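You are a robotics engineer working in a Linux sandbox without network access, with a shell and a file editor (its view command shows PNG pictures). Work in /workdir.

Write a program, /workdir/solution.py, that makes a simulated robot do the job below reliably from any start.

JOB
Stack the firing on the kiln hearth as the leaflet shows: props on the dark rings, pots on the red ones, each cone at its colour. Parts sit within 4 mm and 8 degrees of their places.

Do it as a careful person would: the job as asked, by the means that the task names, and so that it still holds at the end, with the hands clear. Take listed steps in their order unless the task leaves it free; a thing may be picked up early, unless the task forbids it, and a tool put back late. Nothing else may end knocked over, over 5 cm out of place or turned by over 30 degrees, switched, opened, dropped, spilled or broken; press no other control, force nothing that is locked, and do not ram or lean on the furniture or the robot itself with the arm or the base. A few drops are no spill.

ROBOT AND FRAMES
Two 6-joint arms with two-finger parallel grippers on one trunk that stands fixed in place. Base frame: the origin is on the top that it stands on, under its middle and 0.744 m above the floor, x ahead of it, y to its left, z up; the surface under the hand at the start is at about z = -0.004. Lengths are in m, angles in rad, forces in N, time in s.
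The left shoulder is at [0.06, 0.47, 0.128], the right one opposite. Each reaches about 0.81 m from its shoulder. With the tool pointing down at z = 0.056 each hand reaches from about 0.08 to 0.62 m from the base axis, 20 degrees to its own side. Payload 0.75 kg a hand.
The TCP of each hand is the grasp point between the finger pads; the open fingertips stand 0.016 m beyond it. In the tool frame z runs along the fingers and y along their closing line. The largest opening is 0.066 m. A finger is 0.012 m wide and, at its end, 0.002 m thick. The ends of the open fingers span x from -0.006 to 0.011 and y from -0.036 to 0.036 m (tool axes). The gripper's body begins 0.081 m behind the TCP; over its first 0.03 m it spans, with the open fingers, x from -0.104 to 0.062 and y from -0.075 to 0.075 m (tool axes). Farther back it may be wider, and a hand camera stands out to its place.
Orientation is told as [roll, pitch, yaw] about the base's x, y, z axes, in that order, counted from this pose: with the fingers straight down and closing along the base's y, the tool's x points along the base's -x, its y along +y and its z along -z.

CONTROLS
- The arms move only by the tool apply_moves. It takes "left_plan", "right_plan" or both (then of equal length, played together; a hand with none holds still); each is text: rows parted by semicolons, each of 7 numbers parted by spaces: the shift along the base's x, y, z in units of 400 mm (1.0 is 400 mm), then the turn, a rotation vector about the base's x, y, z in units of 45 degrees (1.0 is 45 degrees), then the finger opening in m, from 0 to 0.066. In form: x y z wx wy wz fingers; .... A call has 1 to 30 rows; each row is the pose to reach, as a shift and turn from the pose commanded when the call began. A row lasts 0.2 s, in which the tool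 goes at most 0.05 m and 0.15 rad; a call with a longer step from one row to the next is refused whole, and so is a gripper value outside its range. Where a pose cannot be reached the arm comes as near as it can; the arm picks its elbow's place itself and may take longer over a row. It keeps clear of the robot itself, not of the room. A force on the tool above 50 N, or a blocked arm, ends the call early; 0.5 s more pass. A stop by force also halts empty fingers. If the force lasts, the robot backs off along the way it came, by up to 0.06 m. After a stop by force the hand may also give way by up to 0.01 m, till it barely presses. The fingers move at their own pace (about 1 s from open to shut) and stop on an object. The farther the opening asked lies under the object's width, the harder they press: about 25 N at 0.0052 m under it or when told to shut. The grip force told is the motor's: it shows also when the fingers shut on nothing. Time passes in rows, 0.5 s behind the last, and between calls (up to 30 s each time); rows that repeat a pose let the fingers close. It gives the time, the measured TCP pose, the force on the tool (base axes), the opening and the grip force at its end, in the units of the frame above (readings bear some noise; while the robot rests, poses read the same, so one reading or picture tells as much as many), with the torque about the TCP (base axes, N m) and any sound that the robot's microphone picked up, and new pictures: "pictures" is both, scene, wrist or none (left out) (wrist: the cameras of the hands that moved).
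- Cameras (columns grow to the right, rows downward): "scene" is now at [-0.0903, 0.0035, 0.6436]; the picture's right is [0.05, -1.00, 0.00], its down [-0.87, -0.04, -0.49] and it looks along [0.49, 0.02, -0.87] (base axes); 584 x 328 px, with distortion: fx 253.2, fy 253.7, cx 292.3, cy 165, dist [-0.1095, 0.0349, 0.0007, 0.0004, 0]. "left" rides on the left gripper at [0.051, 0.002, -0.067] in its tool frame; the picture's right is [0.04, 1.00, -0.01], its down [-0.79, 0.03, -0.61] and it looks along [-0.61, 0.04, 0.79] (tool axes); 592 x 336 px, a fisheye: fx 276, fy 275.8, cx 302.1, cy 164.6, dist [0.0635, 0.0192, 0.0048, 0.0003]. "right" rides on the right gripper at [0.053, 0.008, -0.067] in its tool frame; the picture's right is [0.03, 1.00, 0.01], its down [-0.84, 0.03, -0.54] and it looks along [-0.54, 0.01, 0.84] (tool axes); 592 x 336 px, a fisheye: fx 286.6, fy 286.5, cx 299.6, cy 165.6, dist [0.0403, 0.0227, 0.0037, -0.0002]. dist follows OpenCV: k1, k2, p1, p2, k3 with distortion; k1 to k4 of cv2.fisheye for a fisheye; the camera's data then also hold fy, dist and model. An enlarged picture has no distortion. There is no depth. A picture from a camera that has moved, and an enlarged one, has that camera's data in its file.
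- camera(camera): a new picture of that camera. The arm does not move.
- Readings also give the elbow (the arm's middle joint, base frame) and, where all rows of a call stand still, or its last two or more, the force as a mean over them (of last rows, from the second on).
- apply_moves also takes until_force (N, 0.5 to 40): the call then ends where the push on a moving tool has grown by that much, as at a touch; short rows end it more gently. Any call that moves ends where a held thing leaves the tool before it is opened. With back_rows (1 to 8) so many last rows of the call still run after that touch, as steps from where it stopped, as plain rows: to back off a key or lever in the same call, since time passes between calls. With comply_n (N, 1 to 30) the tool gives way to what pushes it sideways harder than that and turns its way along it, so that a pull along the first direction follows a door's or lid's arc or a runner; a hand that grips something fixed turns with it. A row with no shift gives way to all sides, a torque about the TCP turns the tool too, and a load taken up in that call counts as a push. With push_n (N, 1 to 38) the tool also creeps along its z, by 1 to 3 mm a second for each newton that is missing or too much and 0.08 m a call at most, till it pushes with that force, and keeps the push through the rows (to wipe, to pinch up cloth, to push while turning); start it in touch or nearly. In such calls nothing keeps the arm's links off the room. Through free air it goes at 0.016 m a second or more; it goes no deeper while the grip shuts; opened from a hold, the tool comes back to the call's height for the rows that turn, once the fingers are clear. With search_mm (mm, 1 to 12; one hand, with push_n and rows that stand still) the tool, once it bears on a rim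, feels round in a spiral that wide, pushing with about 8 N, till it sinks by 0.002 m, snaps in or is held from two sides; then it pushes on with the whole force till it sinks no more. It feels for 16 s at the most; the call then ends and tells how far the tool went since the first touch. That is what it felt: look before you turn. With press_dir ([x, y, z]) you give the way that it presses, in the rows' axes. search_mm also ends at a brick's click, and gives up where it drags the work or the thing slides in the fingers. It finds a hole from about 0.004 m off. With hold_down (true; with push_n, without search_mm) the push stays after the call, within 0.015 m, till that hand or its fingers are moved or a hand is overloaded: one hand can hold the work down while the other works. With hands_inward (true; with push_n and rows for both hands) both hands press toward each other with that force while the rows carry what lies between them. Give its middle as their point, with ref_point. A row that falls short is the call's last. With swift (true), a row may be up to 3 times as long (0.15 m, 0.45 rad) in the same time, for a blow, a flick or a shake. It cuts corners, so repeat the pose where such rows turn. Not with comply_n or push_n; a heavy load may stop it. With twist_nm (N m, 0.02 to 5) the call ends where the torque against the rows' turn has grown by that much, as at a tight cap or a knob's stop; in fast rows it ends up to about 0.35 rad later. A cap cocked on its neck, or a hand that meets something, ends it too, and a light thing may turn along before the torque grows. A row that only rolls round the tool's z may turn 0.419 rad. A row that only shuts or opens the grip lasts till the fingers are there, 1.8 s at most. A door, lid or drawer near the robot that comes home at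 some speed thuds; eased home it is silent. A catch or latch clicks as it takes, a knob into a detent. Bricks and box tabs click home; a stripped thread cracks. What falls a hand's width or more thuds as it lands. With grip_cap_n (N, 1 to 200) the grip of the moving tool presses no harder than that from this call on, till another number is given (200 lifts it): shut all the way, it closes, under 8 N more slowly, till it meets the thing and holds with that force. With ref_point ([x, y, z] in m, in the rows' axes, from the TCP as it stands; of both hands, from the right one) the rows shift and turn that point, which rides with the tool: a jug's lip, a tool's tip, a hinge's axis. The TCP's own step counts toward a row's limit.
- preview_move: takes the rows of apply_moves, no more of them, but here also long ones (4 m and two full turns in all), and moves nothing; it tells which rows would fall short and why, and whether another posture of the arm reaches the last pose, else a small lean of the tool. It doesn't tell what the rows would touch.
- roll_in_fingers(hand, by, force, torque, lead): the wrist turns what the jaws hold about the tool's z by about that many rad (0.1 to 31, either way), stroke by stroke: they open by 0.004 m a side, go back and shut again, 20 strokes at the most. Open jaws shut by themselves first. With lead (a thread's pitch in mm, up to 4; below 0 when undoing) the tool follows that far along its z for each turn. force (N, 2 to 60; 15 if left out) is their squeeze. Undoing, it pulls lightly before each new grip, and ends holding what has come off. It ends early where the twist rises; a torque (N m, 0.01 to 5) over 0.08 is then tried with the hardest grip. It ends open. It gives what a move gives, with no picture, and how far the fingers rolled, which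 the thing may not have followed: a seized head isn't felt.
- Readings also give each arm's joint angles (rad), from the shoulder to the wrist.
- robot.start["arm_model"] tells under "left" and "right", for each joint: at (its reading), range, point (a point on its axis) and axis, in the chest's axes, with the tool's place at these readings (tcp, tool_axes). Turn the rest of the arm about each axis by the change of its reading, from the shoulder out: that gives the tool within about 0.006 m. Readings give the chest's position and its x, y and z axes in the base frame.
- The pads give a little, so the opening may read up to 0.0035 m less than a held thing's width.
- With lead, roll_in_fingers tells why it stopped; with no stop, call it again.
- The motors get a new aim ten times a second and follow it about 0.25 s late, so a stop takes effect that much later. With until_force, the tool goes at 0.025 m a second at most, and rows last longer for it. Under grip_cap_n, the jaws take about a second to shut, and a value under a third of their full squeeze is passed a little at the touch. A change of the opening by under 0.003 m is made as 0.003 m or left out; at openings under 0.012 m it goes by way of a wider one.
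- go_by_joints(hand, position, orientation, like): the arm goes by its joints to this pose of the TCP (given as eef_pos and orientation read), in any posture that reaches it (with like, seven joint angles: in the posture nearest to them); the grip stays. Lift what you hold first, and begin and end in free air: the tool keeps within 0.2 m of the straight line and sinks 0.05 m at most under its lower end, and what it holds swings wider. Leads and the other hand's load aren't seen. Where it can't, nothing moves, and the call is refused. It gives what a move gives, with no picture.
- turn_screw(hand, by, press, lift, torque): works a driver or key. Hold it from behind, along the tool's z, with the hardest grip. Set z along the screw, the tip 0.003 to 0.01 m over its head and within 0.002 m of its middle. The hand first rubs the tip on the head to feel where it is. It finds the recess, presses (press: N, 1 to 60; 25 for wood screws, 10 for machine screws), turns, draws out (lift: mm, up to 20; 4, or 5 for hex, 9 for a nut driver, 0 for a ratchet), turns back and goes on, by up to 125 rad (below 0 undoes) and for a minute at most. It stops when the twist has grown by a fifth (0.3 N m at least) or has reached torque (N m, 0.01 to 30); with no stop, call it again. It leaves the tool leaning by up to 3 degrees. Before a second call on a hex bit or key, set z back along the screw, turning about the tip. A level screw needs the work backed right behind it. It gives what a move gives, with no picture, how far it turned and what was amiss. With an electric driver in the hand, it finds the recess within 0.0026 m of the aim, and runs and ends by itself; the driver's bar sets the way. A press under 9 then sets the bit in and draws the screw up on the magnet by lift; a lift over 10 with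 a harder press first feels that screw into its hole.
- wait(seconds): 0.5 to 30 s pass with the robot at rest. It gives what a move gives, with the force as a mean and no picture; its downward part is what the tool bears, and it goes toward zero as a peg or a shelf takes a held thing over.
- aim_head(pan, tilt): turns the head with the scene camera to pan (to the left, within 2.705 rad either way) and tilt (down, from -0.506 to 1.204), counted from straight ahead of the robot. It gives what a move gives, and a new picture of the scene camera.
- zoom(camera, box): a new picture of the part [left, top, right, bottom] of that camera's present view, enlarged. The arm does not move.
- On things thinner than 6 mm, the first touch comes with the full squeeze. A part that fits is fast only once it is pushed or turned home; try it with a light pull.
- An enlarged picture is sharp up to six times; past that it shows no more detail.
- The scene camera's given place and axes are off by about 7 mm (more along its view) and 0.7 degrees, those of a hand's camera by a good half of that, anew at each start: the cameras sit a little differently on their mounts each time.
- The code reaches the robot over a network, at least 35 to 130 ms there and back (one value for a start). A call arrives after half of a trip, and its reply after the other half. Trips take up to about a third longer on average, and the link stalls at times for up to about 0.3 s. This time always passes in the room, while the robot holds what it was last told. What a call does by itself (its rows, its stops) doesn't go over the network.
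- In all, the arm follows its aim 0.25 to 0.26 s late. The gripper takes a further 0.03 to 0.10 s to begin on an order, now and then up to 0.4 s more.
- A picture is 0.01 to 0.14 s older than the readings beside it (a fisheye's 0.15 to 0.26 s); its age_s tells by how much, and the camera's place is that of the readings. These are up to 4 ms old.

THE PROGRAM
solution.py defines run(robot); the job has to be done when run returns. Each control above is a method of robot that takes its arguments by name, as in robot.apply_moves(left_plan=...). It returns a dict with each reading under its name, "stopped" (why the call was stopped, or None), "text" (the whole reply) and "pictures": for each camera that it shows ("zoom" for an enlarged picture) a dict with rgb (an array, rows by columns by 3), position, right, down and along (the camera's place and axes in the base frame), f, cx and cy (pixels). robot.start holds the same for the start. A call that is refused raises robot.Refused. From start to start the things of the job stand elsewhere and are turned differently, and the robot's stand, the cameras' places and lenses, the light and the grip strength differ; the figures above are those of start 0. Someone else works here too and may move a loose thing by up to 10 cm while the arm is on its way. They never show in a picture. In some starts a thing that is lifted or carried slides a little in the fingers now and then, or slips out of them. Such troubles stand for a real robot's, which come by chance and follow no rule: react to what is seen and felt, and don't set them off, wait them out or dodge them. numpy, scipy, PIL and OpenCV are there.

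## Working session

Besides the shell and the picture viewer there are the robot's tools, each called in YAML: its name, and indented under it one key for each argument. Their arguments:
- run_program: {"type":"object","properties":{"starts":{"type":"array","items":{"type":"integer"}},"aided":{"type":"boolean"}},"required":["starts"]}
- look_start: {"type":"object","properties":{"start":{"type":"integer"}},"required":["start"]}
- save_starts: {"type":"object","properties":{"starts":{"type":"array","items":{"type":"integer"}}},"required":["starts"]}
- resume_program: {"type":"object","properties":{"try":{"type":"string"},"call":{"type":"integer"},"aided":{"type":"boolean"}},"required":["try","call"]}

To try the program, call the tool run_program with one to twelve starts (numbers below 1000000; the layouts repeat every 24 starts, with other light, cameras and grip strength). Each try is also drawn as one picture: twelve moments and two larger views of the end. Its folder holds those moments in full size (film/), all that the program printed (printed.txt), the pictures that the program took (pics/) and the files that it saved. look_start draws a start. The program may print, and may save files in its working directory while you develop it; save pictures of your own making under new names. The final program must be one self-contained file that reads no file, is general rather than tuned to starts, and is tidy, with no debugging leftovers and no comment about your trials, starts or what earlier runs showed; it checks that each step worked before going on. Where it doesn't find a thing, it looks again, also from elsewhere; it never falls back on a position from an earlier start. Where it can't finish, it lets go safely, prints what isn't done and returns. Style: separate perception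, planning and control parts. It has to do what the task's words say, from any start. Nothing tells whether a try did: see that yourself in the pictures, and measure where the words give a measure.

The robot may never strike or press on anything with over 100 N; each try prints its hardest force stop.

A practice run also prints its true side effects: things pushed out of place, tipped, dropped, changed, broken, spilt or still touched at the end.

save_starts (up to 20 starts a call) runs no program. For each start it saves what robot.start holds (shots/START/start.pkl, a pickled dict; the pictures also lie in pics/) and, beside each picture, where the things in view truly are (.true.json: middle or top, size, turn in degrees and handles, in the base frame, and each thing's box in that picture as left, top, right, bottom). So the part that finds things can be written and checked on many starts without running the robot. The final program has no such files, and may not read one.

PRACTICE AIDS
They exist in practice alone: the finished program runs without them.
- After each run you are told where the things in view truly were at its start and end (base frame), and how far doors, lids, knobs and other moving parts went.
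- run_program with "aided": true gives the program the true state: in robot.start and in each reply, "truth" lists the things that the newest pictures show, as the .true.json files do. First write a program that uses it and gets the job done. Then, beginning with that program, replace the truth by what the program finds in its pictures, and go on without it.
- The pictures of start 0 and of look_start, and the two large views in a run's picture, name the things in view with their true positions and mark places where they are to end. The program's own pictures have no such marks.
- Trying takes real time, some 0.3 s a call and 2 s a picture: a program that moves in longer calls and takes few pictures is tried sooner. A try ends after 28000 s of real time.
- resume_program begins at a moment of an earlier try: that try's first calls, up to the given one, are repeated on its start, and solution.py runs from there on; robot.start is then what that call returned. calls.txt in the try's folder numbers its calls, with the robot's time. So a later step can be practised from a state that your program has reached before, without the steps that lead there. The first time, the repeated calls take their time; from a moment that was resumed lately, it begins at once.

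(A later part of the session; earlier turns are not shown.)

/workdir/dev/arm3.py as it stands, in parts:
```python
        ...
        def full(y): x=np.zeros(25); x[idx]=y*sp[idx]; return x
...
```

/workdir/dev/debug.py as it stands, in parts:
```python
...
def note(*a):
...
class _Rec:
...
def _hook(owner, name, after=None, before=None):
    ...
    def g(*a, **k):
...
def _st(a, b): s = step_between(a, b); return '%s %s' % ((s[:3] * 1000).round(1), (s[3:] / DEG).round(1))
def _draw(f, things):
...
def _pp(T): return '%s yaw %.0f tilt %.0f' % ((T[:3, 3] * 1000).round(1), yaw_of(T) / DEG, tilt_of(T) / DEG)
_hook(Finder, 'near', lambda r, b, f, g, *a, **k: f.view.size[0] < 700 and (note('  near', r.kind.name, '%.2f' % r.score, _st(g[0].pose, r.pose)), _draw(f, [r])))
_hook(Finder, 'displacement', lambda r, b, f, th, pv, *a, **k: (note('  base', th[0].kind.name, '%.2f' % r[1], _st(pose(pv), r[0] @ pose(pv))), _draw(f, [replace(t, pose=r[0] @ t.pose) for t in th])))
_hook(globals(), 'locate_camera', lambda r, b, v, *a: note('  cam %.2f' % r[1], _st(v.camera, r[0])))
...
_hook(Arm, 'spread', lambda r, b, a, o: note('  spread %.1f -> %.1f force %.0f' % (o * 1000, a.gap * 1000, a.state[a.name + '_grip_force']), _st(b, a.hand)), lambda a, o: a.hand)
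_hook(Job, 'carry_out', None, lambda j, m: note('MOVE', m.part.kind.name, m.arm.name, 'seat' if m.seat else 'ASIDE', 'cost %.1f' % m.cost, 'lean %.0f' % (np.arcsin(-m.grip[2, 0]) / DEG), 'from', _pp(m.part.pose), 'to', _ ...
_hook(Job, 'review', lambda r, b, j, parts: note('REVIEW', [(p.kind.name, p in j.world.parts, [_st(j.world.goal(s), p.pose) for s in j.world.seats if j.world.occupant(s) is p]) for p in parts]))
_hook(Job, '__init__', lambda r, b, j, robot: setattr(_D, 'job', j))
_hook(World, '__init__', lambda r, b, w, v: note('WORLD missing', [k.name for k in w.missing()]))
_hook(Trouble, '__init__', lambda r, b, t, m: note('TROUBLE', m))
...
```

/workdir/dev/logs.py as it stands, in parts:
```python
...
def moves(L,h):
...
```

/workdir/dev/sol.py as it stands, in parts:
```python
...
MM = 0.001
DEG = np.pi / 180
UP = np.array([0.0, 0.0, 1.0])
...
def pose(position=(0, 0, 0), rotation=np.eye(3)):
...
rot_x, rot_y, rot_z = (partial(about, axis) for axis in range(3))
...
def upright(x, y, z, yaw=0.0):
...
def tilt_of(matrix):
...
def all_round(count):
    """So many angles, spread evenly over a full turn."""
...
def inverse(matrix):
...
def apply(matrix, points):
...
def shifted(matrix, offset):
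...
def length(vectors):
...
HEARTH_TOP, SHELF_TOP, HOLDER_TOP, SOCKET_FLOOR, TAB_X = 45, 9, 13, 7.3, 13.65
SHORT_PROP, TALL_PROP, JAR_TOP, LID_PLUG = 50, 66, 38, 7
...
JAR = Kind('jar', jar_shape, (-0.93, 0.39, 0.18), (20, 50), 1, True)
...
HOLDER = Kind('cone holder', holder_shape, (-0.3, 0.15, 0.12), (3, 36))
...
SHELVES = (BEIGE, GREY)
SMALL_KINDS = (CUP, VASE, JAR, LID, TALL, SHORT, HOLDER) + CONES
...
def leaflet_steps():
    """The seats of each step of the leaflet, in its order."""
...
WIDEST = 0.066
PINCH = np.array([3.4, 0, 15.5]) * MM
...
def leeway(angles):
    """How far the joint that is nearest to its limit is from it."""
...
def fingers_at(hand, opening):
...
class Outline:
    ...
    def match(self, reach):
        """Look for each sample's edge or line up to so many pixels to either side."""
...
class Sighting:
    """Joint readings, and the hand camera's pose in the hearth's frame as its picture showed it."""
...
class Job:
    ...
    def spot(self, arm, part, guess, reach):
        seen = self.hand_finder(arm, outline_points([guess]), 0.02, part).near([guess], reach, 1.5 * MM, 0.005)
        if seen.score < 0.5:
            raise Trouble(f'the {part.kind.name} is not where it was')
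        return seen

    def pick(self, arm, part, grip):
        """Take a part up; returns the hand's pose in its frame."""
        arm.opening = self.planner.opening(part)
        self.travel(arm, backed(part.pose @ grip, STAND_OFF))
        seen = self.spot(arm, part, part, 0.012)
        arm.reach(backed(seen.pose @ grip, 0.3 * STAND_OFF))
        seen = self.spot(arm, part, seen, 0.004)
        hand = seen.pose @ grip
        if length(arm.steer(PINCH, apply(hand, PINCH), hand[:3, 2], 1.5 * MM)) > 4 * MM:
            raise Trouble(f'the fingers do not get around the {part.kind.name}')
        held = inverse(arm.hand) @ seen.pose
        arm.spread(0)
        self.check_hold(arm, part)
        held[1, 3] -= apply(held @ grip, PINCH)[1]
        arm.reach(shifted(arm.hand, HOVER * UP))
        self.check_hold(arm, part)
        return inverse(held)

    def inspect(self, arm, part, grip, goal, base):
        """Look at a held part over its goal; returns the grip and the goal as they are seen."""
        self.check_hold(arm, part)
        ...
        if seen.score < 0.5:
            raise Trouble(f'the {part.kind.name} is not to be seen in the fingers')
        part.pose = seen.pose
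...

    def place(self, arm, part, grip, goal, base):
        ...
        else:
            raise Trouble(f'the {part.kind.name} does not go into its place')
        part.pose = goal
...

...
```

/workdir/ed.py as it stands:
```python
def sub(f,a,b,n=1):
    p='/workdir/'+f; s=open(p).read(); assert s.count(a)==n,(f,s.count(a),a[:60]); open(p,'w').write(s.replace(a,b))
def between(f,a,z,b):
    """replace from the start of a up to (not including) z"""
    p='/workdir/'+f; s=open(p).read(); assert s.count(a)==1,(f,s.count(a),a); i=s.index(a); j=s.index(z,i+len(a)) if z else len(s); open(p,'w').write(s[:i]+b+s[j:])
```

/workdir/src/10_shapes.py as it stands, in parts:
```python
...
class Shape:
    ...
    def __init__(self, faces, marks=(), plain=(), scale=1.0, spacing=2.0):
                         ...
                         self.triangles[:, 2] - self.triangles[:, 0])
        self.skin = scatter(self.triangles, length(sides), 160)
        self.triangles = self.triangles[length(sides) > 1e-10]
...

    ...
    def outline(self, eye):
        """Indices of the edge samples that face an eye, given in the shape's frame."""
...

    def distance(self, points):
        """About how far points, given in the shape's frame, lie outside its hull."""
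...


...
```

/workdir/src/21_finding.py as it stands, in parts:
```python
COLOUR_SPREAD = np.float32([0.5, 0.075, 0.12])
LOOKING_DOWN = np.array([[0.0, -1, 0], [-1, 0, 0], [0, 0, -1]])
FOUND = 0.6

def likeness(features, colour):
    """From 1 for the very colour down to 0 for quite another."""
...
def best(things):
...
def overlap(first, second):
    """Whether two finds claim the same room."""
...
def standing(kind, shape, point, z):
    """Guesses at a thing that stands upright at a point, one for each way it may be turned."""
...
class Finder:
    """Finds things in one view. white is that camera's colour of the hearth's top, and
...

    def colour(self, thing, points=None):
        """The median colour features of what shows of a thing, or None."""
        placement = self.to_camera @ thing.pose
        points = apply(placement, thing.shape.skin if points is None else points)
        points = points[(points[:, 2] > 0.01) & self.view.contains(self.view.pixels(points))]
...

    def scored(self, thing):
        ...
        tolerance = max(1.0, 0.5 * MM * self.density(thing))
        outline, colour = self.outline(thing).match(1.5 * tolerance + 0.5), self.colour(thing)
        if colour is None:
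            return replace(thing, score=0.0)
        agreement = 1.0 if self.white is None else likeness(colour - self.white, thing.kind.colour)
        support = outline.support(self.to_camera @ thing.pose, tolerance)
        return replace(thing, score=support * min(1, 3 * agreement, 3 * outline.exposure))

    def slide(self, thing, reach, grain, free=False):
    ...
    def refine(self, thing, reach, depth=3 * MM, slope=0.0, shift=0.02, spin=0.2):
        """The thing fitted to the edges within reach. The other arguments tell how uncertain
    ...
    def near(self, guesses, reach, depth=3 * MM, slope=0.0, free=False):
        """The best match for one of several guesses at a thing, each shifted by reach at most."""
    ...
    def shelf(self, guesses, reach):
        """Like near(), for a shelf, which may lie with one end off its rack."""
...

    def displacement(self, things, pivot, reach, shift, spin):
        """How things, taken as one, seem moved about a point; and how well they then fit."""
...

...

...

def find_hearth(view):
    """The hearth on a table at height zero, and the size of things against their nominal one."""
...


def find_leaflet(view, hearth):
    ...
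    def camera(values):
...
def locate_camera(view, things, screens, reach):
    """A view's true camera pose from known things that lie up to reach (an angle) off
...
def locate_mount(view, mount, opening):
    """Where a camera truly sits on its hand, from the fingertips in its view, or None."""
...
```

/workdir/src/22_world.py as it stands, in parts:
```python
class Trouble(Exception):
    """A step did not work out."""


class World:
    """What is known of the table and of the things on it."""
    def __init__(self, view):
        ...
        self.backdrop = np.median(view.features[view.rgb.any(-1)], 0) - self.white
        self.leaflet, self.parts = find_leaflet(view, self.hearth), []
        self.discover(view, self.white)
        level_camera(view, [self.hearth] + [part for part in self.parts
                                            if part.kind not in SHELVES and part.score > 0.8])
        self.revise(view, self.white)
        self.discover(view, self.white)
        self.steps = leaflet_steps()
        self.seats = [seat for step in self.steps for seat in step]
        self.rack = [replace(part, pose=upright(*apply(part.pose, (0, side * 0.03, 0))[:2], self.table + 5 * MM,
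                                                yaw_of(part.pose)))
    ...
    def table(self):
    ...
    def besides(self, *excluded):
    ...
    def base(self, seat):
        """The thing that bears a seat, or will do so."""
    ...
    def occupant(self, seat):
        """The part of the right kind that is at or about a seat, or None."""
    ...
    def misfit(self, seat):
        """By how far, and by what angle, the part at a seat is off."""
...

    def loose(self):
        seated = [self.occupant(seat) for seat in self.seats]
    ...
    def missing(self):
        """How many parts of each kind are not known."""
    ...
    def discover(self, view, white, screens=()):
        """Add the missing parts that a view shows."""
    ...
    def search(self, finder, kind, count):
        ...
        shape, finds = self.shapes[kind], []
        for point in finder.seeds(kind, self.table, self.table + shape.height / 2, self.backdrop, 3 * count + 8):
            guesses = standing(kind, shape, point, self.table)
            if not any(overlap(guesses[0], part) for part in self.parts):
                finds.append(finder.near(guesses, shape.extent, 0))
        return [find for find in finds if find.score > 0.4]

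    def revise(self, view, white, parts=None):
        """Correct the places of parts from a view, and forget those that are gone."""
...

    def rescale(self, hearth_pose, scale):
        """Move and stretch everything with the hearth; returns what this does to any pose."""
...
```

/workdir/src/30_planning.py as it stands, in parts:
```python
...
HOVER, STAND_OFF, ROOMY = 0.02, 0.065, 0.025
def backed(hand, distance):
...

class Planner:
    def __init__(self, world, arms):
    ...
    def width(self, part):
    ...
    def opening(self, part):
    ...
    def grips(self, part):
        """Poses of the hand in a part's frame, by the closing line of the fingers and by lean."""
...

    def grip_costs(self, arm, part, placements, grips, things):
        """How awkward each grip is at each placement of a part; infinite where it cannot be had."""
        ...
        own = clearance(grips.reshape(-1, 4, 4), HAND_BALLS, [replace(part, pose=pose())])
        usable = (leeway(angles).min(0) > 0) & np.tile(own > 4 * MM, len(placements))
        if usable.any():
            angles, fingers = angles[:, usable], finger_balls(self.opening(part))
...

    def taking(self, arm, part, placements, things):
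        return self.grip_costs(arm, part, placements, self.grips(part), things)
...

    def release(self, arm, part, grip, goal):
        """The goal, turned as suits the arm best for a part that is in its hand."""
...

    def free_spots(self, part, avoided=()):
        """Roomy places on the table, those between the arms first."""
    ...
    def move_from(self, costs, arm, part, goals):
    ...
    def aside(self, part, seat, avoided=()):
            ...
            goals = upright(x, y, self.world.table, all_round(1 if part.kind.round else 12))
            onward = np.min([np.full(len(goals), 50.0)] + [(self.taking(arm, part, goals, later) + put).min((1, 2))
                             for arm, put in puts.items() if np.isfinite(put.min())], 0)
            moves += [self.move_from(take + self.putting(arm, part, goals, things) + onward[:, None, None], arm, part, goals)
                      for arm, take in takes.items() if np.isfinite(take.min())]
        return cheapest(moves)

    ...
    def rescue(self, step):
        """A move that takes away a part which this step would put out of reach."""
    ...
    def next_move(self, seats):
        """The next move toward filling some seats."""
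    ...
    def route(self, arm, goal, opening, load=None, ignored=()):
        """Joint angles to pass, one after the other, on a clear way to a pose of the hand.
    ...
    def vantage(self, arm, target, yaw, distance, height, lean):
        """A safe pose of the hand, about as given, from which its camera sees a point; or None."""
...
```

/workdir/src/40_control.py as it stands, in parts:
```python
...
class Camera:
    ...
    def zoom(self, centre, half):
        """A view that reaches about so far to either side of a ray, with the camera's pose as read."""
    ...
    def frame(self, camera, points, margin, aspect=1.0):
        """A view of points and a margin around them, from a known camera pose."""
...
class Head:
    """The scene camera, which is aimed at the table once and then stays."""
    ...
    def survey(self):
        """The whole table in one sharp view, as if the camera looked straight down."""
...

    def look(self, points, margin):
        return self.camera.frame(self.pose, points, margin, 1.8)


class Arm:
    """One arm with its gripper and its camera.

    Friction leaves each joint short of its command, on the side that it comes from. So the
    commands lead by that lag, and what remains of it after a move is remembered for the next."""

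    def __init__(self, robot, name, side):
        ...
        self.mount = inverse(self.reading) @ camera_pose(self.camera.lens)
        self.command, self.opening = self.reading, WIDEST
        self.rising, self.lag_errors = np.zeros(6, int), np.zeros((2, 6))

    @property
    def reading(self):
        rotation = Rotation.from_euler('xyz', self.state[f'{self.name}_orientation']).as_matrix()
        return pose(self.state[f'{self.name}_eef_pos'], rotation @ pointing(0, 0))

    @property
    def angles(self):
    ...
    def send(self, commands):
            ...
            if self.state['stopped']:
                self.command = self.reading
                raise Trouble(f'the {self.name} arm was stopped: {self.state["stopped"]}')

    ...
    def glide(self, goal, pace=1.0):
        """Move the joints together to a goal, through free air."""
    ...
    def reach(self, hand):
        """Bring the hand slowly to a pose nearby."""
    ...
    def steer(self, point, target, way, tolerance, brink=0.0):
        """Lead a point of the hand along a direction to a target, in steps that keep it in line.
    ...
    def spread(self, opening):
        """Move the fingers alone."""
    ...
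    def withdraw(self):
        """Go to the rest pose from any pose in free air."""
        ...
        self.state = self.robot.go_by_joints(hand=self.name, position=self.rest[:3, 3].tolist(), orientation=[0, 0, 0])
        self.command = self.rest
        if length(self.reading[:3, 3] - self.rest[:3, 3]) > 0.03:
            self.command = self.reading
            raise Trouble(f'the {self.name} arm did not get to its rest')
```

```bash
cd /workdir && grep -B8 TROUBLE runs/016_start1/notes.txt | cut -c1-170; grep -A32 "MOVE beige" runs/016_start1/notes.txt | cut -c1-150;  python3 mont.py pics/m.png 2 1 runs/016_start1/o0283.jpg runs/016_start0/o0183.jpg
```

```text
[278 t453 c44]     glide 19mm [-0.6  0.3  1.4] at [341. -85. 179.] gap 44.2
[279 t455 c44]     glide 44mm [-0.8  1.4 -0.5] at [341. -83. 223.] gap 44.2
[280 t460 c44]     glide 422mm [-1.5 -0.8  0.1] at [ 298. -501.  280.] gap 44.2
[281 t460 c44]   near tall prop 0.94 [ 0.5  0.2 -0. ] [ 0. -0. -0.]
[281 t460 c44] REVIEW [('tall prop', True, ['[ 0.5  0.2 -0. ] [ 0.4 -0.1 67.5]'])]
[281 t460 c45] MOVE tall prop left seat cost 3.6 lean -10 from [85.  26.8 -9.3] yaw 0 tilt 0 to [390.1 127.2  99.6] yaw -91 tilt 0
[282 t466 c45]     glide 545mm [1.2 0.6 2.2] at [103.  23. 117.] gap 44.7
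[283 t466 c45]   near tall prop 0.00 [-0.4 -0.3  0.3] [-0. -0.  0.]
[283 t466 c45] TROUBLE the tall prop is not where it was
[229 t382 c41] MOVE beige shelf left seat cost 3.6 lean 0 from [262.9 383.8   2.9] yaw -100 tilt 0 to [340.4  19.7  91.3] yaw -92 tilt 0
[230 t386 c41]     glide 235mm [ 0.2 -1.9 -0.6] at [267. 381.  79.] gap 49.1
[231 t386 c41]   near beige shelf 0.90 [-0.5 -0.9  1.3] [-0.2 -0.  -0.1]
[232 t388 c41]     glide 44mm [-0.3 -1.   0.3] at [266. 381.  36.] gap 49.1
[233 t388 c41]   near beige shelf 0.73 [ 0.5 -0.1 -0. ] [-0.2  0.2  0.1]
[239 t394 c41]   steer 19.9/1.2 10.7/1.2 5.3/0.7 3.1/0.4 1.6/0.2 1.2/0.5 -1.0/0.2
[240 t396 c41]   spread 0.0 -> 31.6 force 24 [ 0.   0.3 -0.7] [-0.1  0.2 -0. ]
[241 t398 c41]     glide 20mm [-2.6  0.4 -1.1] at [264. 383.  33.] gap 31.6
[242 t400 c41]     glide 60mm [-1.3 -0.7 -1.6] at [263. 382.  92.] gap 31.6
[243 t404 c41]     glide 373mm [ 0.3  0.4 -7.3] at [344.  20. 115.] gap 31.6
[244 t404 c41]   near beige shelf 0.54 [ 0.2 -0.3  0.4] [ 0.1 -0.2 -0. ]
[244 t404 c41]   base hearth 0.00 [ 0.1 -0.4 -0. ] [-0.  -0.  -0.1]
[245 t405 c41]     glide 5mm [-1.1  0.2 -6.4] at [343.  20. 103.] gap 31.6
[246 t405 c41]   near beige shelf 0.53 [-0.  -0.1  0. ] [-0.  -0.1 -0. ]
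[246 t405 c41]   base hearth 0.00 [ 0.  -0.2 -0.1] [-0. -0. -0.]
[252 t411 c41]   steer 1.7/1.2 1.5/1.2 1.5/1.2 3.0/0.4 2.7/1.3 0.2/0.6 0.5/0.9
[253 t413 c41]   spread 48.8 -> 48.6 force 0 [-0.1 -0.4  5.5] [-0.6 -0.3 -0.4]
[254 t415 c41]     glide 20mm [ 0.8 -0.6  3.7] at [345.  19. 131.] gap 48.6
[255 t417 c41]     glide 42mm [-0.2  0.6  3.6] at [344.  20. 176.] gap 48.6
[256 t422 c42]     glide 493mm [1.  1.6 1.7] at [301. 502. 282.] gap 48.6
[257 t422 c42]   near beige shelf 0.91 [ 0.3  0.8 -1.1] [0.1 0.3 0.3]
[257 t422 c42] REVIEW [('beige shelf', True, ['[ 0.3  0.8 -1.1] [0.1 0.3 0.3]'])]
[257 t422 c43] MOVE tall prop right seat cost 3.2 lean 0 from [ 173.4 -131.6   -9.3] yaw 0 tilt 0 to [337.9 -87.5  99.5] yaw -91 tilt 0
[258 t428 c43]     glide 427mm [-2.2 -1.5 -1.8] at [ 172. -130.  114.] gap 44.9
[259 t428 c43]   near tall prop 1.00 [ 0.3 -0.2  0.4] [ 0.  -0.2 -0. ]
[260 t430 c43]     glide 43mm [-0.6  0.7  1.7] at [ 174. -128.   72.] gap 44.9
[261 t430 c43]   near tall prop 0.99 [-0.3  0.1 -0.2] [-0. -0. -0.]
[266 t435 c43]   steer 21.3/0.7 11.4/0.7 5.6/0.7 2.9/0.3 1.1/0.5 -0.2/0.4
[267 t437 c43]   spread 0.0 -> 26.2 force 25 [ 0.  -0.  -0.9] [-0.1  0.1  0.4]
[268 t438 c43]     glide 20mm [ 0.5 -1.1  1.2] at [ 175. -129.   71.] gap 26.2
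[269 t441 c43]     glide 178mm [ 0.5  1.  -1.5] at [ 282. -164.  208.] gap 26.2
[270 t443 c43]     glide 103mm [ 0.1 -0.1  1. ] at [341. -85. 180.] gap 26.2
[271 t443 c43]   near tall prop 0.94 [0.2 0.6 0.9] [ 0.3  0.  -0. ]
```

View /workdir/pics/m.png

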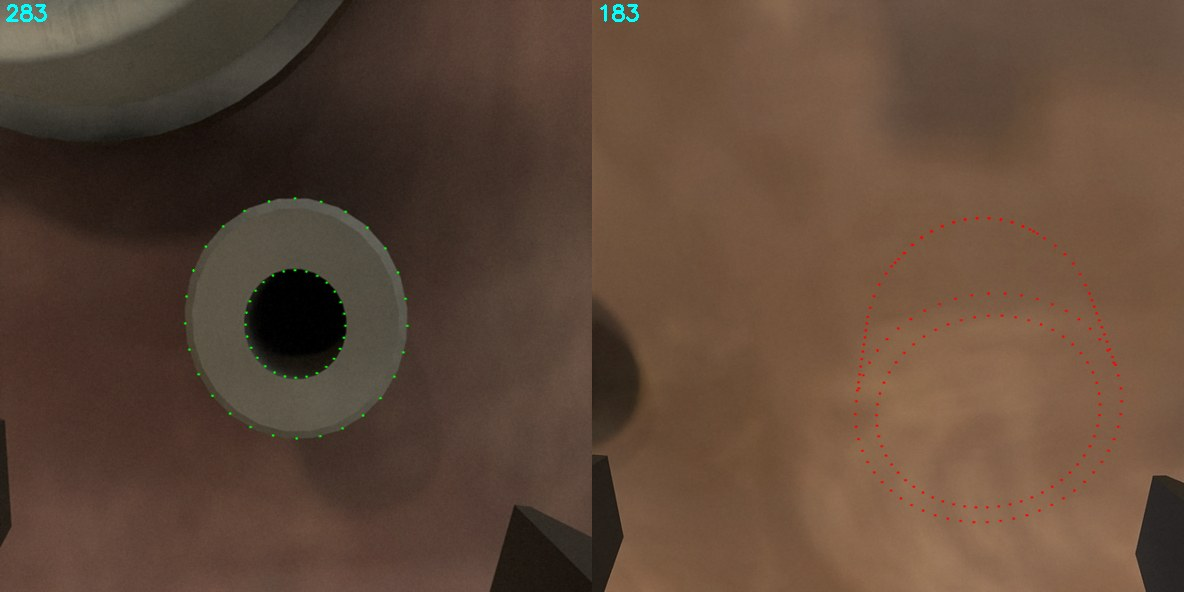

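```bash
cd /workdir && ls runs/016_start0/film; grep MOVE runs/016_start0/notes.txt | cut -c1-60; python3 mont.py pics/m.png 4 0.6 $(ls runs/016_start0/film/* | sed -n '5,12p'); python3 mont.py pics/n.png 3 0.8 runs/016_start1/o0244.jpg runs/016_start1/o0233.jpg runs/012_start0/o0579.jpg
```

```text
00_0s.png
01_23s.png
02_48s.png
03_70s.png
04_90s.png
05_111s.png
06_133s.png
07_158s.png
08_187s.png
09_220s.png
10_260s.png
11_305s.png
[47 t90 c27] MOVE short prop right seat cost 3.5 lean 0 from
[73 t132 c29] MOVE short prop left seat cost 3.1 lean 0 from
[99 t171 c30] MOVE short prop left seat cost 3.2 lean 0 from
[125 t211 c33] MOVE cup right seat cost 5.3 lean 20 from [25
[151 t253 c36] MOVE cup right seat cost 5.9 lean 10 from [50
[180 t297 c37] MOVE cup left seat cost 3.8 lean 10 from [  7
```

View /workdir/pics/m.png

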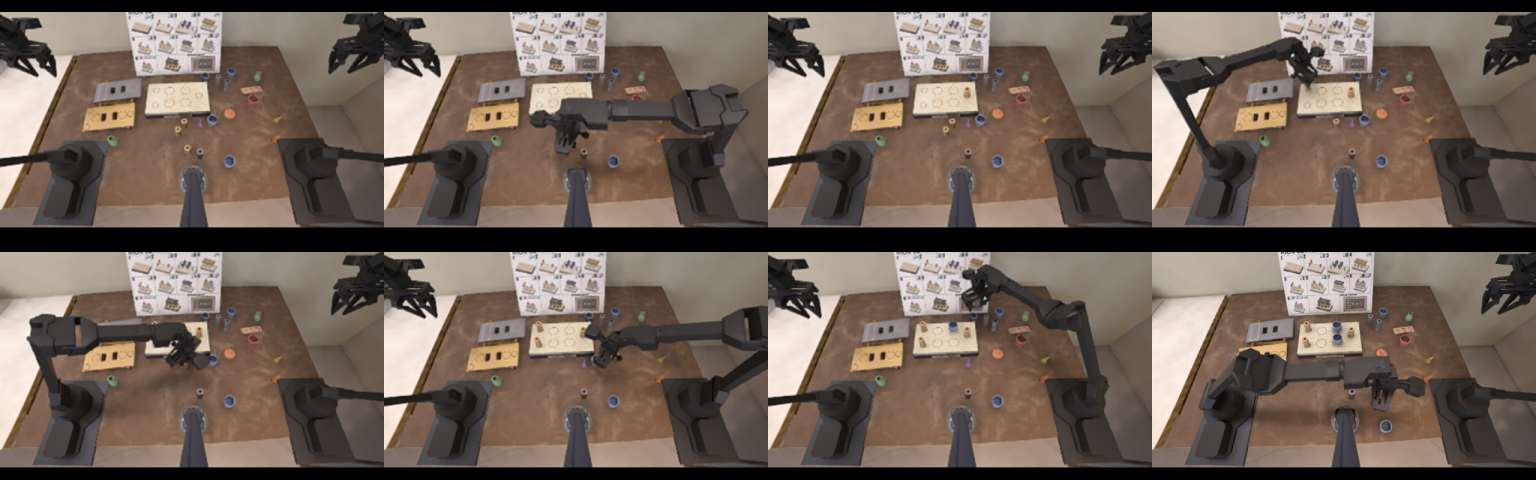

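View /workdir/pics/n.png

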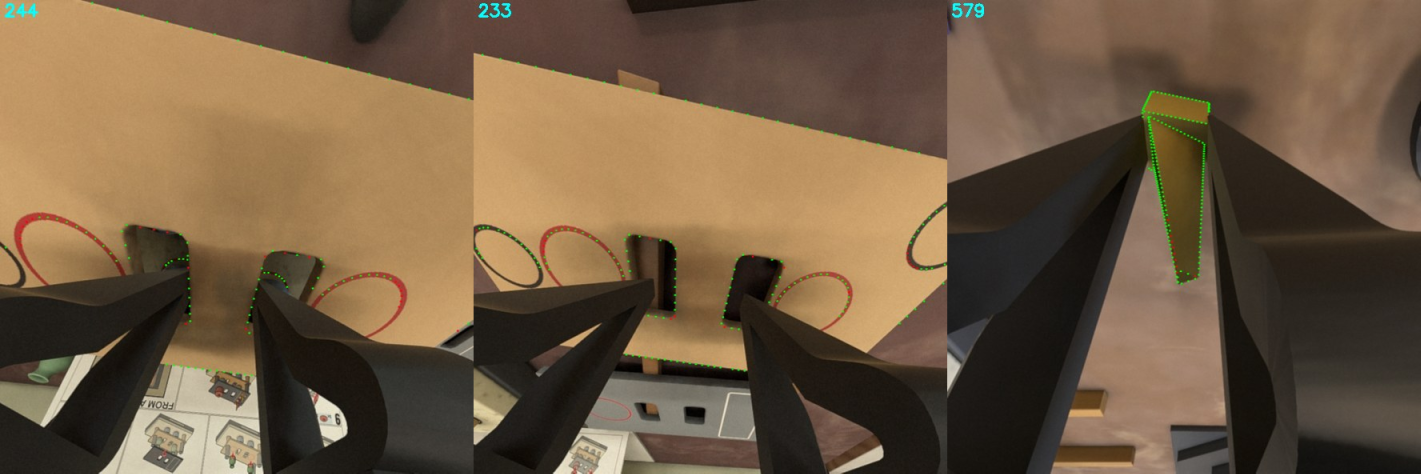

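```bash
cd /workdir && python3 - <<'EOF'
from ed import *
sub('src/10_shapes.py','length(sides), 160)','length(sides), 300)')
sub('src/10_shapes.py','''    def distance(self, points):''','''    def resting(self):
        """The outward normal of each side that the shape can rest on, and its origin's height then."""
        centre, normals = self.skin.mean(0), self.planes[:, :3]
        plumb = centre - normals * (normals @ centre + self.planes[:, 3])[:, None]
        return [(plane[:3], -plane[3]) for plane in self.planes[self.distance(plumb) < 0.3 * MM]]

    def distance(self, points):''')
sub('src/21_finding.py','''        outline, colour = self.outline(thing).match(1.5 * tolerance + 0.5), self.colour(thing)
        if colour is None:
            return replace(thing, score=0.0)
        agreement = 1.0 if self.white is None else likeness(colour - self.white, thing.kind.colour)
        support = outline.support(self.to_camera @ thing.pose, tolerance)
        return replace(thing, score=support * min(1, 3 * agreement, 3 * outline.exposure))
''','''        outline = self.outline(thing).match(1.5 * tolerance + 0.5)
        trust = min(1, max(3 * outline.exposure, len(outline.points) / 100))
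        if self.white is not None:
            colour = self.colour(thing)
            trust = 0 if colour is None else min(trust, 3 * likeness(colour - self.white, thing.kind.colour))
        return replace(thing, score=trust * outline.support(self.to_camera @ thing.pose, tolerance))
''')
sub('src/21_finding.py','def colour(self, thing, points=None):','def colour(self, thing):')
sub('src/21_finding.py','thing.shape.skin if points is None else points)','thing.shape.skin)')
sub('src/22_world.py','''self.backdrop, 3 * count + 8):
            guesses = standing(kind, shape, point, self.table)
            if not any(overlap(guesses[0], part) for part in self.parts):
                finds.append(finder.near(guesses, shape.extent, 0))
''','''self.backdrop, 40):
            guesses, sure = standing(kind, shape, point, self.table), [find for find in finds if find.score > SURE]
            if len(sure) < count and not any(overlap(guesses[0], part) for part in self.parts + sure):
                find = finder.near(guesses, shape.extent, 0)
                finds += [] if any(overlap(find, other) for other in sure) else [find]
''')
sub('src/21_finding.py','FOUND = 0.6','FOUND, SURE = 0.6, 0.88')
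sub('src/22_world.py','''    def loose(self):''','''    def open_steps(self):
        """The steps whose parts are not built over yet."""
        first = 0
        for index, step in enumerate(self.steps):
            if step[0].kind in SHELVES and self.occupant(step[0]):
                first = index + any(self.occupant(seat) for seat in self.seats if seat.base is step[0])
        return self.steps[first:]

    def unfilled(self, seats):
        return [seat for seat in seats
                if (np.array(self.misfit(seat)) > (SHELF_PLAY if seat.kind in SHELVES else PLAY)).any()]

    def pending(self):
        """The seats that are to be filled next."""
        return next(filter(None, map(self.unfilled, self.open_steps())), [])

    def uppermost(self):
        """The stacked parts that are not built over."""
        return [self.occupant(seat) for step in self.open_steps() for seat in step if self.occupant(seat)]

    def loose(self):''')
sub('src/22_world.py','class Trouble(','PLAY, SHELF_PLAY = (2.7 * MM, 4 * DEG), (2.3 * MM, 1.5 * DEG)\n\n\nclass Trouble(')
between('src/22_world.py','    def revise(','    def rescale(','''    def revise(self, view, parts):
        """Correct the places of parts from a view of the scene camera, and forget those that are gone."""
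        for part in list(parts):
            finder = Finder(view, self.white, self.besides(part))
            if finder.outline(part).exposure < 0.45:
                continue
            if part.kind in SHELVES and part in self.loose():
                seen = finder.shelf([part], 8 * MM)
            else:
                seen = best([finder.refine(part, 2 * MM, 0), finder.near([part], 8 * MM, 0)])
            if seen.score > FOUND:
                part.pose, part.score = seen.pose, seen.score
            else:
                self.forget(part)

    def forget(self, part):
        self.parts.remove(part)
        self.last_seen[part.kind] = part.middle

''')
sub('src/22_world.py','self.revise(view, self.white)','self.revise(view, self.parts)')
sub('src/22_world.py','''        self.steps = leaflet_steps()
        self.seats = [seat for step in self.steps for seat in step]
''','')
sub('src/22_world.py','''        self.leaflet, self.parts = find_leaflet(view, self.hearth), []
''','''        self.leaflet, self.parts, self.last_seen = find_leaflet(view, self.hearth), [], {}
        self.steps = leaflet_steps()
        self.seats = [seat for step in self.steps for seat in step]
''')
# planner: evaluate only the grips that matter
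sub('src/30_planning.py','def grip_costs(self, arm, part, placements, grips, things):','def grip_costs(self, arm, part, placements, grips, things, wanted=True):')
sub('src/30_planning.py','''        usable = (leeway(angles).min(0) > 0) & np.tile(own > 4 * MM, len(placements))
''','''        wanted = np.broadcast_to(wanted, grips.shape[:-2]).ravel() & (own > 4 * MM)
        usable = (leeway(angles).min(0) > 0) & np.tile(wanted, len(placements))
''')
between('src/30_planning.py','    def taking(','    def release(','''    def taking(self, arm, part, placements, things, wanted=True):
        return self.grip_costs(arm, part, placements, self.grips(part), things, wanted)

    def putting(self, arm, part, placements, things, wanted=np.ones((1, 1), bool)):
        """Like taking(), but a round part may be put down turned any way."""
        if part.kind.round:
            return self.taking(arm, part, placements, things, wanted.any(0)).min(1, keepdims=True)
        return self.taking(arm, part, placements, things, wanted)

''')
sub('src/30_planning.py','''            onward = np.min([np.full(len(goals), 50.0)] + [(self.taking(arm, part, goals, later) + put).min((1, 2))
                             for arm, put in puts.items() if np.isfinite(put.min())], 0)
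            moves += [self.move_from(take + self.putting(arm, part, goals, things) + onward[:, None, None], arm, part, goals)
                      for arm, take in takes.items() if np.isfinite(take.min())]
''','''            onward = [(self.taking(arm, part, goals, later, handiest(put)) + put).min((1, 2), keepdims=True)
                      for arm, put in puts.items()]
            for arm, take in takes.items():
                costs = take + self.putting(arm, part, goals, things, handiest(take)) + np.min(onward, 0).clip(0, 50)
                moves.append(self.move_from(costs, arm, part, goals))
''')
sub('src/30_planning.py','''class Planner:''','''def handiest(costs):
    return costs[0] < costs.min() + 6


class Planner:''')
sub('src/40_control.py','self.command, self.opening = self.reading, WIDEST','self.command, self.opening = self.reading, WIDEST\n        self.part = self.grip = None')
sub('src/40_control.py','''    def look(self, points, margin):
        return self.camera.frame(self.pose, points, margin, 1.8)
''','''    def look(self, points, margin):
        return self.camera.frame(self.pose, points, margin, 1.8)

    def glance(self):
        """The whole table in one coarse view."""
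        view = self.camera.zoom((0, 0), 1.0)
        view.camera = self.pose
        return view
''')
sub('src/21_finding.py','''def find_hearth(''','''def has_stirred(thing, before, after):
    """Whether a thing's place looks different in two views from one camera pose."""
    colours = [Finder(view).colour(thing) for view in (before, after)]
    light = np.median(after.features[::4, ::4] - before.features[::4, ::4], (0, 1))
    return colours[0] is not None and length((colours[1] - colours[0] - light) / COLOUR_SPREAD) > 0.7


def find_hearth(''')
EOF
cat > src/45_handling.py <<'EOF'
def outline_points(things):
    return np.concatenate([apply(thing.pose, thing.shape.hull) for thing in things])


class Handler:
    """Takes parts up and puts them down with one arm, watched by that arm's camera."""

    def __init__(self, arm, world, planner):
        self.arm, self.world, self.planner = arm, world, planner
        self.part = self.grip = None
        self.close_in = False

    def travel(self, hand):
        arm, load = self.arm, None
        if self.part:
            hull, skin = self.part.shape.hull, self.part.shape.skin
            load = apply(inverse(self.grip), np.r_[hull[::1 + len(hull) // 40], skin[::2]])
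        for angles in self.planner.route(arm, hand, max(arm.opening, arm.gap), load, [self.part]):
            arm.glide(angles)

    def finder(self, view, *sought):
        return Finder(view, None, self.world.besides(*sought) + fingers_at(self.arm.hand, self.arm.gap))

    def spot(self, part, reach):
        """Correct the place of a part that is about to be taken."""
        view = self.arm.look(outline_points([part]), 0.02)
        seen = self.finder(view, part).near([part], reach, 1.5 * MM, 0.005 if tilt_of(part.pose) < DEG else 0.05)
        if seen.score < FOUND:
            self.world.forget(part)
            raise Trouble(f'the {part.kind.name} is not where it was')
        part.pose = seen.pose

    def pick(self, part, grip):
        arm = self.arm
        arm.opening = self.planner.opening(part)
        self.travel(backed(part.pose @ grip, STAND_OFF))
        self.spot(part, 0.012)
        self.close_in = True
        arm.reach(backed(part.pose @ grip, 0.3 * STAND_OFF))
        self.spot(part, 0.004)
        hand = part.pose @ grip
        if length(arm.steer(PINCH, apply(hand, PINCH), hand[:3, 2], 1.5 * MM)) > 4.5 * MM:
            raise Trouble(f'the fingers do not get around the {part.kind.name}')
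        held = inverse(arm.hand) @ part.pose
        held[1, 3] -= apply(held @ grip, PINCH)[1]
        arm.spread(0)
        if abs(arm.gap - self.planner.width(part)) > 5 * MM:
            raise Trouble(f'the fingers did not shut on the {part.kind.name}')
        self.part, self.grip = part, inverse(held)
        arm.reach(shifted(arm.hand, HOVER * UP))

    def inspect(self, goal, base):
        """See how the part is held over its goal; returns the goal as it is seen."""
        arm, part = self.arm, self.part
        part.pose = arm.hand @ inverse(self.grip)
        if not arm.holds:
            raise Trouble(f'the {part.kind.name} has slipped out')
        shown = [part, replace(part, pose=goal)] + ([base] if base and base.kind in SMALL_KINDS else [])
        view = arm.look(outline_points(shown), 0.025)
        seen = self.finder(view, part).held(part, arm.hand)
        if seen.score < 0.5:
            raise Trouble(f'the {part.kind.name} is not to be seen in the fingers')
        part.pose, self.grip = seen.pose, inverse(seen.pose) @ arm.hand
        if base:
            return self.finder(view, base).displacement([base], goal[:3, 3], 3 * MM, MM, 0.01)[0] @ goal
        return goal

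    def place(self, goal, base):
        """Put the part on a base, or into it; without a base, on the table."""
        arm, part = self.arm, self.part
        depth = {HOLDER: HOLDER_TOP - SOCKET_FLOOR, JAR: LID_PLUG}.get(base and base.kind, 0) * MM * self.world.scale
        tolerance = 0.6 * MM if depth else MM if base else 4 * MM
        goal = self.planner.release(arm, part, self.grip, [goal])
        self.travel(shifted(goal @ self.grip, (depth + HOVER) * UP))
        aim = self.inspect(goal, base)
        for _ in range(8):
            arm.reach(shifted(aim @ self.grip, 0.014 * UP))
            aim = self.inspect(goal, base)
            left = arm.steer(inverse(self.grip)[:3, 3], aim[:3, 3], -UP, tolerance, depth)
            if -left[2] < 3 * MM and (depth or length(left[:2]) < 1.8 * tolerance):
                return self.let_go(goal)
        raise Trouble(f'the {part.kind.name} does not go into its place')

    def let_go(self, goal):
        part, self.part = self.part, None
        part.pose = goal
        self.arm.spread(self.planner.opening(part))

    def set_down(self):
        """Lower the part onto a free spot of the table until it touches."""
        goal = self.planner.refuge(self.arm, self.part, self.grip)
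        self.travel(shifted(goal @ self.grip, 2 * HOVER * UP))
        self.arm.steer(inverse(self.grip)[:3, 3], goal[:3, 3] - 2 * MM * UP, -UP, 5 * MM)
        self.let_go(goal)

    def retire(self):
        """Go back to rest with empty fingers, from wherever the work has stopped."""
        arm = self.arm
        if self.part and arm.holds:
            self.set_down()
        elif self.part:
            self.part.pose = arm.hand @ inverse(self.grip)
            self.world.forget(self.part)
            self.part = None
        elif arm.holds:
            arm.spread(arm.gap + 0.017)
        if self.close_in:
            hand, self.close_in = arm.hand, False
            for distance in (0.3 * STAND_OFF, STAND_OFF):
                if leeway(arm.linkage.angles(backed(hand, distance))) > -0.1:
                    arm.reach(backed(hand, distance))
        self.travel(arm.rest)
        if not arm.in_step:
            arm.withdraw()

    def carry_out(self, move):
        try:
            self.pick(move.part, move.grip)
            self.place(move.goal, move.seat and self.world.base(move.seat))
        finally:
            self.retire()
EOF
python3 - <<'EOF'
from ed import *
sub('src/40_control.py','self.command, self.opening = self.reading, WIDEST\n        self.part = self.grip = None','self.command, self.in_step, self.opening = self.reading, False, WIDEST')
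sub('src/40_control.py','''                self.command = self.reading
                raise Trouble(f'the {self.name} arm was stopped''','''                self.command, self.in_step = self.reading, False
                raise Trouble(f'the {self.name} arm was stopped''')
sub('src/40_control.py','''        self.command = self.rest
        if length(self.reading[:3, 3] - self.rest[:3, 3]) > 0.03:
            self.command = self.reading
''','''        self.in_step = length(self.reading[:3, 3] - self.rest[:3, 3]) < 0.03
        self.command = self.rest if self.in_step else self.reading
        if not self.in_step:
''')
sub('src/40_control.py','''    def look(self, points, margin):
        return self.camera.frame(self.hand @''','''    @property
    def holds(self):
        return self.opening == 0 and self.gap > 2 * MM

    def look(self, points, margin):
        return self.camera.frame(self.hand @''')
sub('src/21_finding.py','''    def displacement(''','''    def held(self, thing, hand):
        """Like near(), for a thing in a hand, which may have slid or swung between the fingertips."""
        found, pinch = self.near([thing], 8 * MM, MM, 0.05, free=True), hand @ pose(PINCH)
        swings = [] if found.score > 0.8 else product(np.arange(-36, 37, 9) * DEG, np.array([-9, 0, 9]) * DEG)
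        guesses = [replace(thing, pose=pinch @ pose(rotation=rot_y(swing) @ rot_x(cant)) @ inverse(pinch) @ thing.pose)
                   for swing, cant in swings]
        return best([found] + [self.near([guess], 0.015, 6 * MM, 0.15, free=True) for guess in guesses])

    def displacement(''')
between('src/30_planning.py','    def release(','    def free_spots(','''    def release(self, arm, part, grip, goals):
        """The handiest of some goals for a part that is in the hand; a round one may be turned."""
        spins = pose(rotation=rot_z(all_round(48 if part.kind.round else 1)))
        goals = (np.array(goals)[:, None] @ spins).reshape(-1, 4, 4)
        costs = self.grip_costs(arm, part, goals, grip[None, None], self.world.besides(part)).ravel()
        if np.isinf(costs.min()):
            raise Trouble(f'the {part.kind.name} cannot be put down as it is held')
        return goals[costs.argmin()]

    def refuge(self, arm, part, grip):
        """A free place on the table for a part that is in the hand."""
        return self.release(arm, part, grip, [upright(x, y, self.world.table, yaw) for x, y, _ in self.free_spots(part)
                                              for yaw in all_round(1 if part.kind.round else 12)])

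''')
EOF
cat > src/50_job.py <<'EOF'
# ======================================================================================
# The job
# ======================================================================================

# Where the left hand looks at the hearth from: yaw, distance, height and lean.
VANTAGES = [(-2.0, 0.3, 0.2, 0.3), (-1.6, 0.12, 0.17, -0.1), (-1.2, 0.3, 0.16, 0.55), (-0.6, 0.1, 0.15, 0.0),
            (0.1, 0.12, 0.16, 0.2), (-0.3, 0.15, 0.25, 0.5), (-2.7, 0.05, 0.24, -0.15)]
MOST_MOVES, MOST_SETBACKS = 70, 5


class Job:
    def __init__(self, robot):
        self.troubles = (Trouble, robot.Refused)
        self.arms = [Arm(robot, 'left', 1), Arm(robot, 'right', -1)]
        for arm in self.arms:
            arm.withdraw()
        self.head = Head(robot)
        view = self.head.survey()
        self.world = World(view)
        self.head.pose = view.camera @ inverse(self.head.downward)
        self.glance = self.head.glance()
        self.planner = Planner(self.world, self.arms)
        self.handlers = {arm: Handler(arm, self.world, self.planner) for arm in self.arms}

    def calibrate(self):
        sightings, mounts = {}, {}
        for arm in self.arms:
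            sightings[arm], mounts[arm] = self.sight(arm)
        models, hearth, scale = calibrate(self.world, self.arms, sightings, mounts)
        for arm, model in zip(self.arms, models):
            arm.linkage, arm.mount = model
        self.head.pose = self.glance.camera = self.world.rescale(hearth, scale)(self.head.pose)

    def sight(self, arm):
        """Look at the hearth from several sides with a hand's camera."""
        hearth, sightings, mounts, whites = self.world.hearth, [], [], []
        for yaw, *stance in VANTAGES:
            hand = self.planner.vantage(arm, hearth.middle, arm.side * yaw, *stance)
            if hand is None:
                continue
            self.handlers[arm].travel(hand)
            view = arm.camera.zoom((0, -0.1), 1.0)
            fingers = fingers_at(inverse(arm.mount), arm.gap)
            view.camera, support = locate_camera(view, [hearth] + self.world.parts,
                                                 [(finger.shape, finger.pose) for finger in fingers], 0.22)
            mounts.append(locate_mount(view, arm.mount, arm.gap))
            if support > 0.5:
                sightings.append(Sighting(arm.angles, inverse(hearth.pose) @ view.camera))
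                fingers = fingers_at(view.camera @ inverse(arm.mount), arm.gap)
                whites.append(Finder(view, screens=fingers).colour(hearth))
        self.handlers[arm].retire()
        if len(sightings) < 3:
            raise Trouble(f'the {arm.name} camera does not make out the hearth')
        arm.white = np.median([white for white in whites if white is not None], 0)
        return sightings, [mount for mount in mounts if mount is not None]

    def take_stock(self):
        """Find anew where everything is."""
        world, view = self.world, self.head.survey()
        world.revise(view, world.loose())
        self.review(world.uppermost())
        world.discover(view, world.white)
        self.glance = self.head.glance()

    def review(self, parts):
        if parts:
            self.world.revise(self.head.look(outline_points(parts), 0.03), parts)

    def check(self, moved=None):
        """See where a part has got to, and whether any other has stirred meanwhile."""
        world, count = self.world, len(self.world.parts)
        self.review([moved] if moved in world.loose() else world.uppermost())
        before, self.glance = self.glance, self.head.glance()
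        others = [part for part in world.loose() if part is not moved]
        if len(world.parts) < count or any(has_stirred(part, before, self.glance) for part in others):
            self.take_stock()

    def stack(self):
        self.check()
        setbacks = 0
        for _ in range(MOST_MOVES):
            seats = self.world.pending()
            if not seats:
                return
            try:
                move = self.planner.rescue(seats) or self.planner.next_move(seats)
                self.handlers[move.arm].carry_out(move)
                self.check(move.part)
                setbacks = 0
            except self.troubles as trouble:
                setbacks += 1
                if setbacks > MOST_SETBACKS:
                    raise
                print(f'Looking again: {trouble}.')
                self.take_stock()
        raise Trouble('the parts do not stay in their places')


def run(robot):
    job = Job(robot)
    job.calibrate()
    job.stack()
EOF
python3 - <<'EOF'
from ed import *
sub('dev/debug.py',"_hook(Job, 'carry_out'","_hook(Handler, 'carry_out'")
between('dev/debug.py',"_hook(Job, 'review'","_hook(World, '__init__'","""_hook(Job, 'review', lambda r, b, j, parts: note('REVIEW', *['%s %s %.2f %s;' % (p.kind.name, '' if p in j.world.parts else 'LOST', p.score, ''.join('%.1f/%.1f' % (j.world.misfit(s)[0] * 1000, j.world.misfit(s)[1] / DEG) for s in j.world.seats if j.world.occupant(s) is p)) for p in parts]))
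_hook(Job, 'take_stock', lambda r, b, j: note('STOCK missing', [k.name for k in j.world.missing()], 'new', [(p.kind.name, _pp(p.pose), round(p.score, 2)) for p in j.world.parts if p not in b]), lambda j: list(j.world.parts))
_hook(globals(), 'has_stirred', lambda r, b, t, *a: r and note('STIRRED', t.kind.name, _pp(t.pose)))
_hook(World, 'forget', lambda r, b, w, p: note('FORGET', p.kind.name, _pp(p.pose)))
_hook(Job, '__init__', lambda r, b, j, robot: setattr(_D, 'job', j))
""")
between('dev/debug.py',"_hook(Finder, 'near'","_hook(Finder, 'displacement'","""_hook(Finder, 'near', lambda r, b, f, g, *a, **k: f.white is None and not k and f.view.size[0] < 700 and (note('  near', r.kind.name, '%.2f' % r.score, _st(g[0].pose, r.pose)), _draw(f, [r])))
_hook(Finder, 'held', lambda r, b, f, t, h: (note('  held', r.kind.name, '%.2f' % r.score, _st(t.pose, r.pose)), _draw(f, [r])))
_hook(World, 'revise', lambda r, b, w, v, parts: [_draw(Finder(v, None, w.besides(p)), [p]) for p in parts])
""")
EOF
python3 build.py dev/debug.py
```

```text
(no output)
```

run_program:
  starts: [0,1]
  aided: true

```text
start 0: the program ran to its end; ended at 1186 s after 820 calls; force stops 0; side effects: none; picture: runs/017_start0/film.png
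truly, at the start (base frame, m): short prop middle [0.198, 0.061, 0.02], turned 98.0 degrees; short prop middle [0.236, 0.036, 0.02], turned -59.0 degrees; short prop middle [0.118, 0.022, 0.02], turned -133.0 degrees; tall prop middle [0.442, -0.166, 0.028], turned -154.0 degrees; tall prop middle [0.474, -0.128, 0.028], turned -32.0 degrees; tall prop middle [0.099, -0.026, 0.028], turned -21.0 degrees; beige kiln shelf middle [0.278, 0.381, 0.014], turned -83.0 degrees; grey kiln shelf middle [0.434, 0.373, 0.014], turned -83.0 degrees; tasting cup middle [0.503, -0.066, 0.015], turned 156.0 degrees; tasting cup middle [0.534, -0.202, 0.015], turned 167.0 degrees; tasting cup middle [0.068, -0.137, 0.015], turned 74.0 degrees; tasting cup middle [0.25, -0.086, 0.015], turned 20.0 degrees; bud vase middle [0.157, 0.332, 0.023], turned -69.0 degrees; bud vase middle [0.503, -0.336, 0.023], turned -155.0 degrees; salt jar middle [0.355, -0.283, 0.014], turned 102.0 degrees; salt jar lid middle [0.294, -0.169, 0.009], turned 72.0 degrees
truly, at the end (base frame, m): short prop middle [0.408, 0.17, 0.063], turned 84.0 degrees; short prop middle [0.321, 0.168, 0.063], turned 26.0 degrees; short prop middle [0.371, -0.03, 0.063], turned -109.0 degrees; tall prop middle [0.323, 0.168, 0.128], turned -175.0 degrees; tall prop middle [0.371, -0.031, 0.128], turned -24.0 degrees; beige kiln shelf middle [0.367, 0.069, 0.092], turned -89.0 degrees; grey kiln shelf middle [0.367, 0.069, 0.165], turned -89.0 degrees; tasting cup middle [0.334, 0.03, 0.058], turned 122.0 degrees; tasting cup middle [0.331, 0.105, 0.058], turned 170.0 degrees; tasting cup middle [0.402, 0.107, 0.058], turned 99.0 degrees; tasting cup middle [0.405, 0.034, 0.058], turned 1.0 degrees; bud vase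 middle [0.365, 0.132, 0.124], turned -97.0 degrees; bud vase middle [0.369, 0.008, 0.124], turned 117.0 degrees; salt jar middle [0.37, -0.004, 0.188], turned -173.0 degrees; salt jar lid middle [0.369, -0.004, 0.213], turned 141.0 degrees; cone plaque middle [0.366, 0.145, 0.176], turned -89.0 degrees
Looking again: the yellow cone cannot be put down as it is held.
calls 820 cpu 78

start 1: the program ran to its end; ended at 1327 s after 885 calls; force stops 0; side effects: none; picture: runs/017_start1/film.png
truly, at the start (base frame, m): short prop middle [0.163, -0.06, 0.017], turned -41.0 degrees; short prop middle [0.169, 0.047, 0.017], turned -108.0 degrees; short prop middle [0.139, 0.166, 0.017], turned -28.0 degrees; tall prop middle [0.083, 0.029, 0.026], turned 152.0 degrees; tall prop middle [0.196, 0.093, 0.026], turned -48.0 degrees; tall prop middle [0.17, -0.13, 0.026], turned -74.0 degrees; beige kiln shelf middle [0.262, 0.384, 0.009], turned -100.0 degrees; grey kiln shelf middle [0.422, 0.336, 0.009], turned -95.0 degrees; tasting cup middle [0.157, -0.198, 0.012], turned -59.0 degrees; tasting cup middle [0.163, -0.279, 0.012], turned 70.0 degrees; tasting cup middle [0.51, -0.384, 0.012], turned -108.0 degrees; tasting cup middle [0.332, -0.432, 0.012], turned 69.0 degrees; bud vase middle [0.305, -0.185, 0.021], turned 26.0 degrees; bud vase middle [0.571, -0.274, 0.021], turned 130.0 degrees; salt jar middle [-0.026, -0.195, 0.011], turned -30.0 degrees; salt jar lid middle [0.385, -0.244, 0.005], turned 172.0 degrees
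truly, at the end (base frame, m): short prop middle [0.334, -0.088, 0.064], turned -94.0 degrees; short prop middle [0.295, 0.131, 0.064], turned -35.0 degrees; tall prop middle [0.294, 0.129, 0.135], turned -172.0 degrees; tall prop middle [0.334, -0.089, 0.135], turned -90.0 degrees; beige kiln shelf middle [0.337, 0.021, 0.095], turned -92.0 degrees; grey kiln shelf middle [0.338, 0.021, 0.174], turned -92.0 degrees; tasting cup middle [0.299, -0.018, 0.059], turned -2.0 degrees; tasting cup middle [0.301, 0.06, 0.059], turned -141.0 degrees; tasting cup middle [0.377, 0.059, 0.059], turned -5.0 degrees; tasting cup middle [0.376, -0.02, 0.059], turned 90.0 degrees; bud vase middle [0.335, -0.048, 0.13], turned 39.0 degrees; salt jar middle [0.335, -0.057, 0.199], turned -91.0 degrees; salt jar lid middle [0.336, -0.058, 0.226], turned 170.0 degrees; cone plaque middle [0.34, 0.106, 0.187], turned -92.0 degrees; yellow cone middle [0.304, 0.106, 0.219], turned -92.0 degrees; purple cone middle [0.34, 0.105, 0.219], turned -91.0 degrees
Looking again: the short prop is not where it was.
calls 885 cpu 98
```

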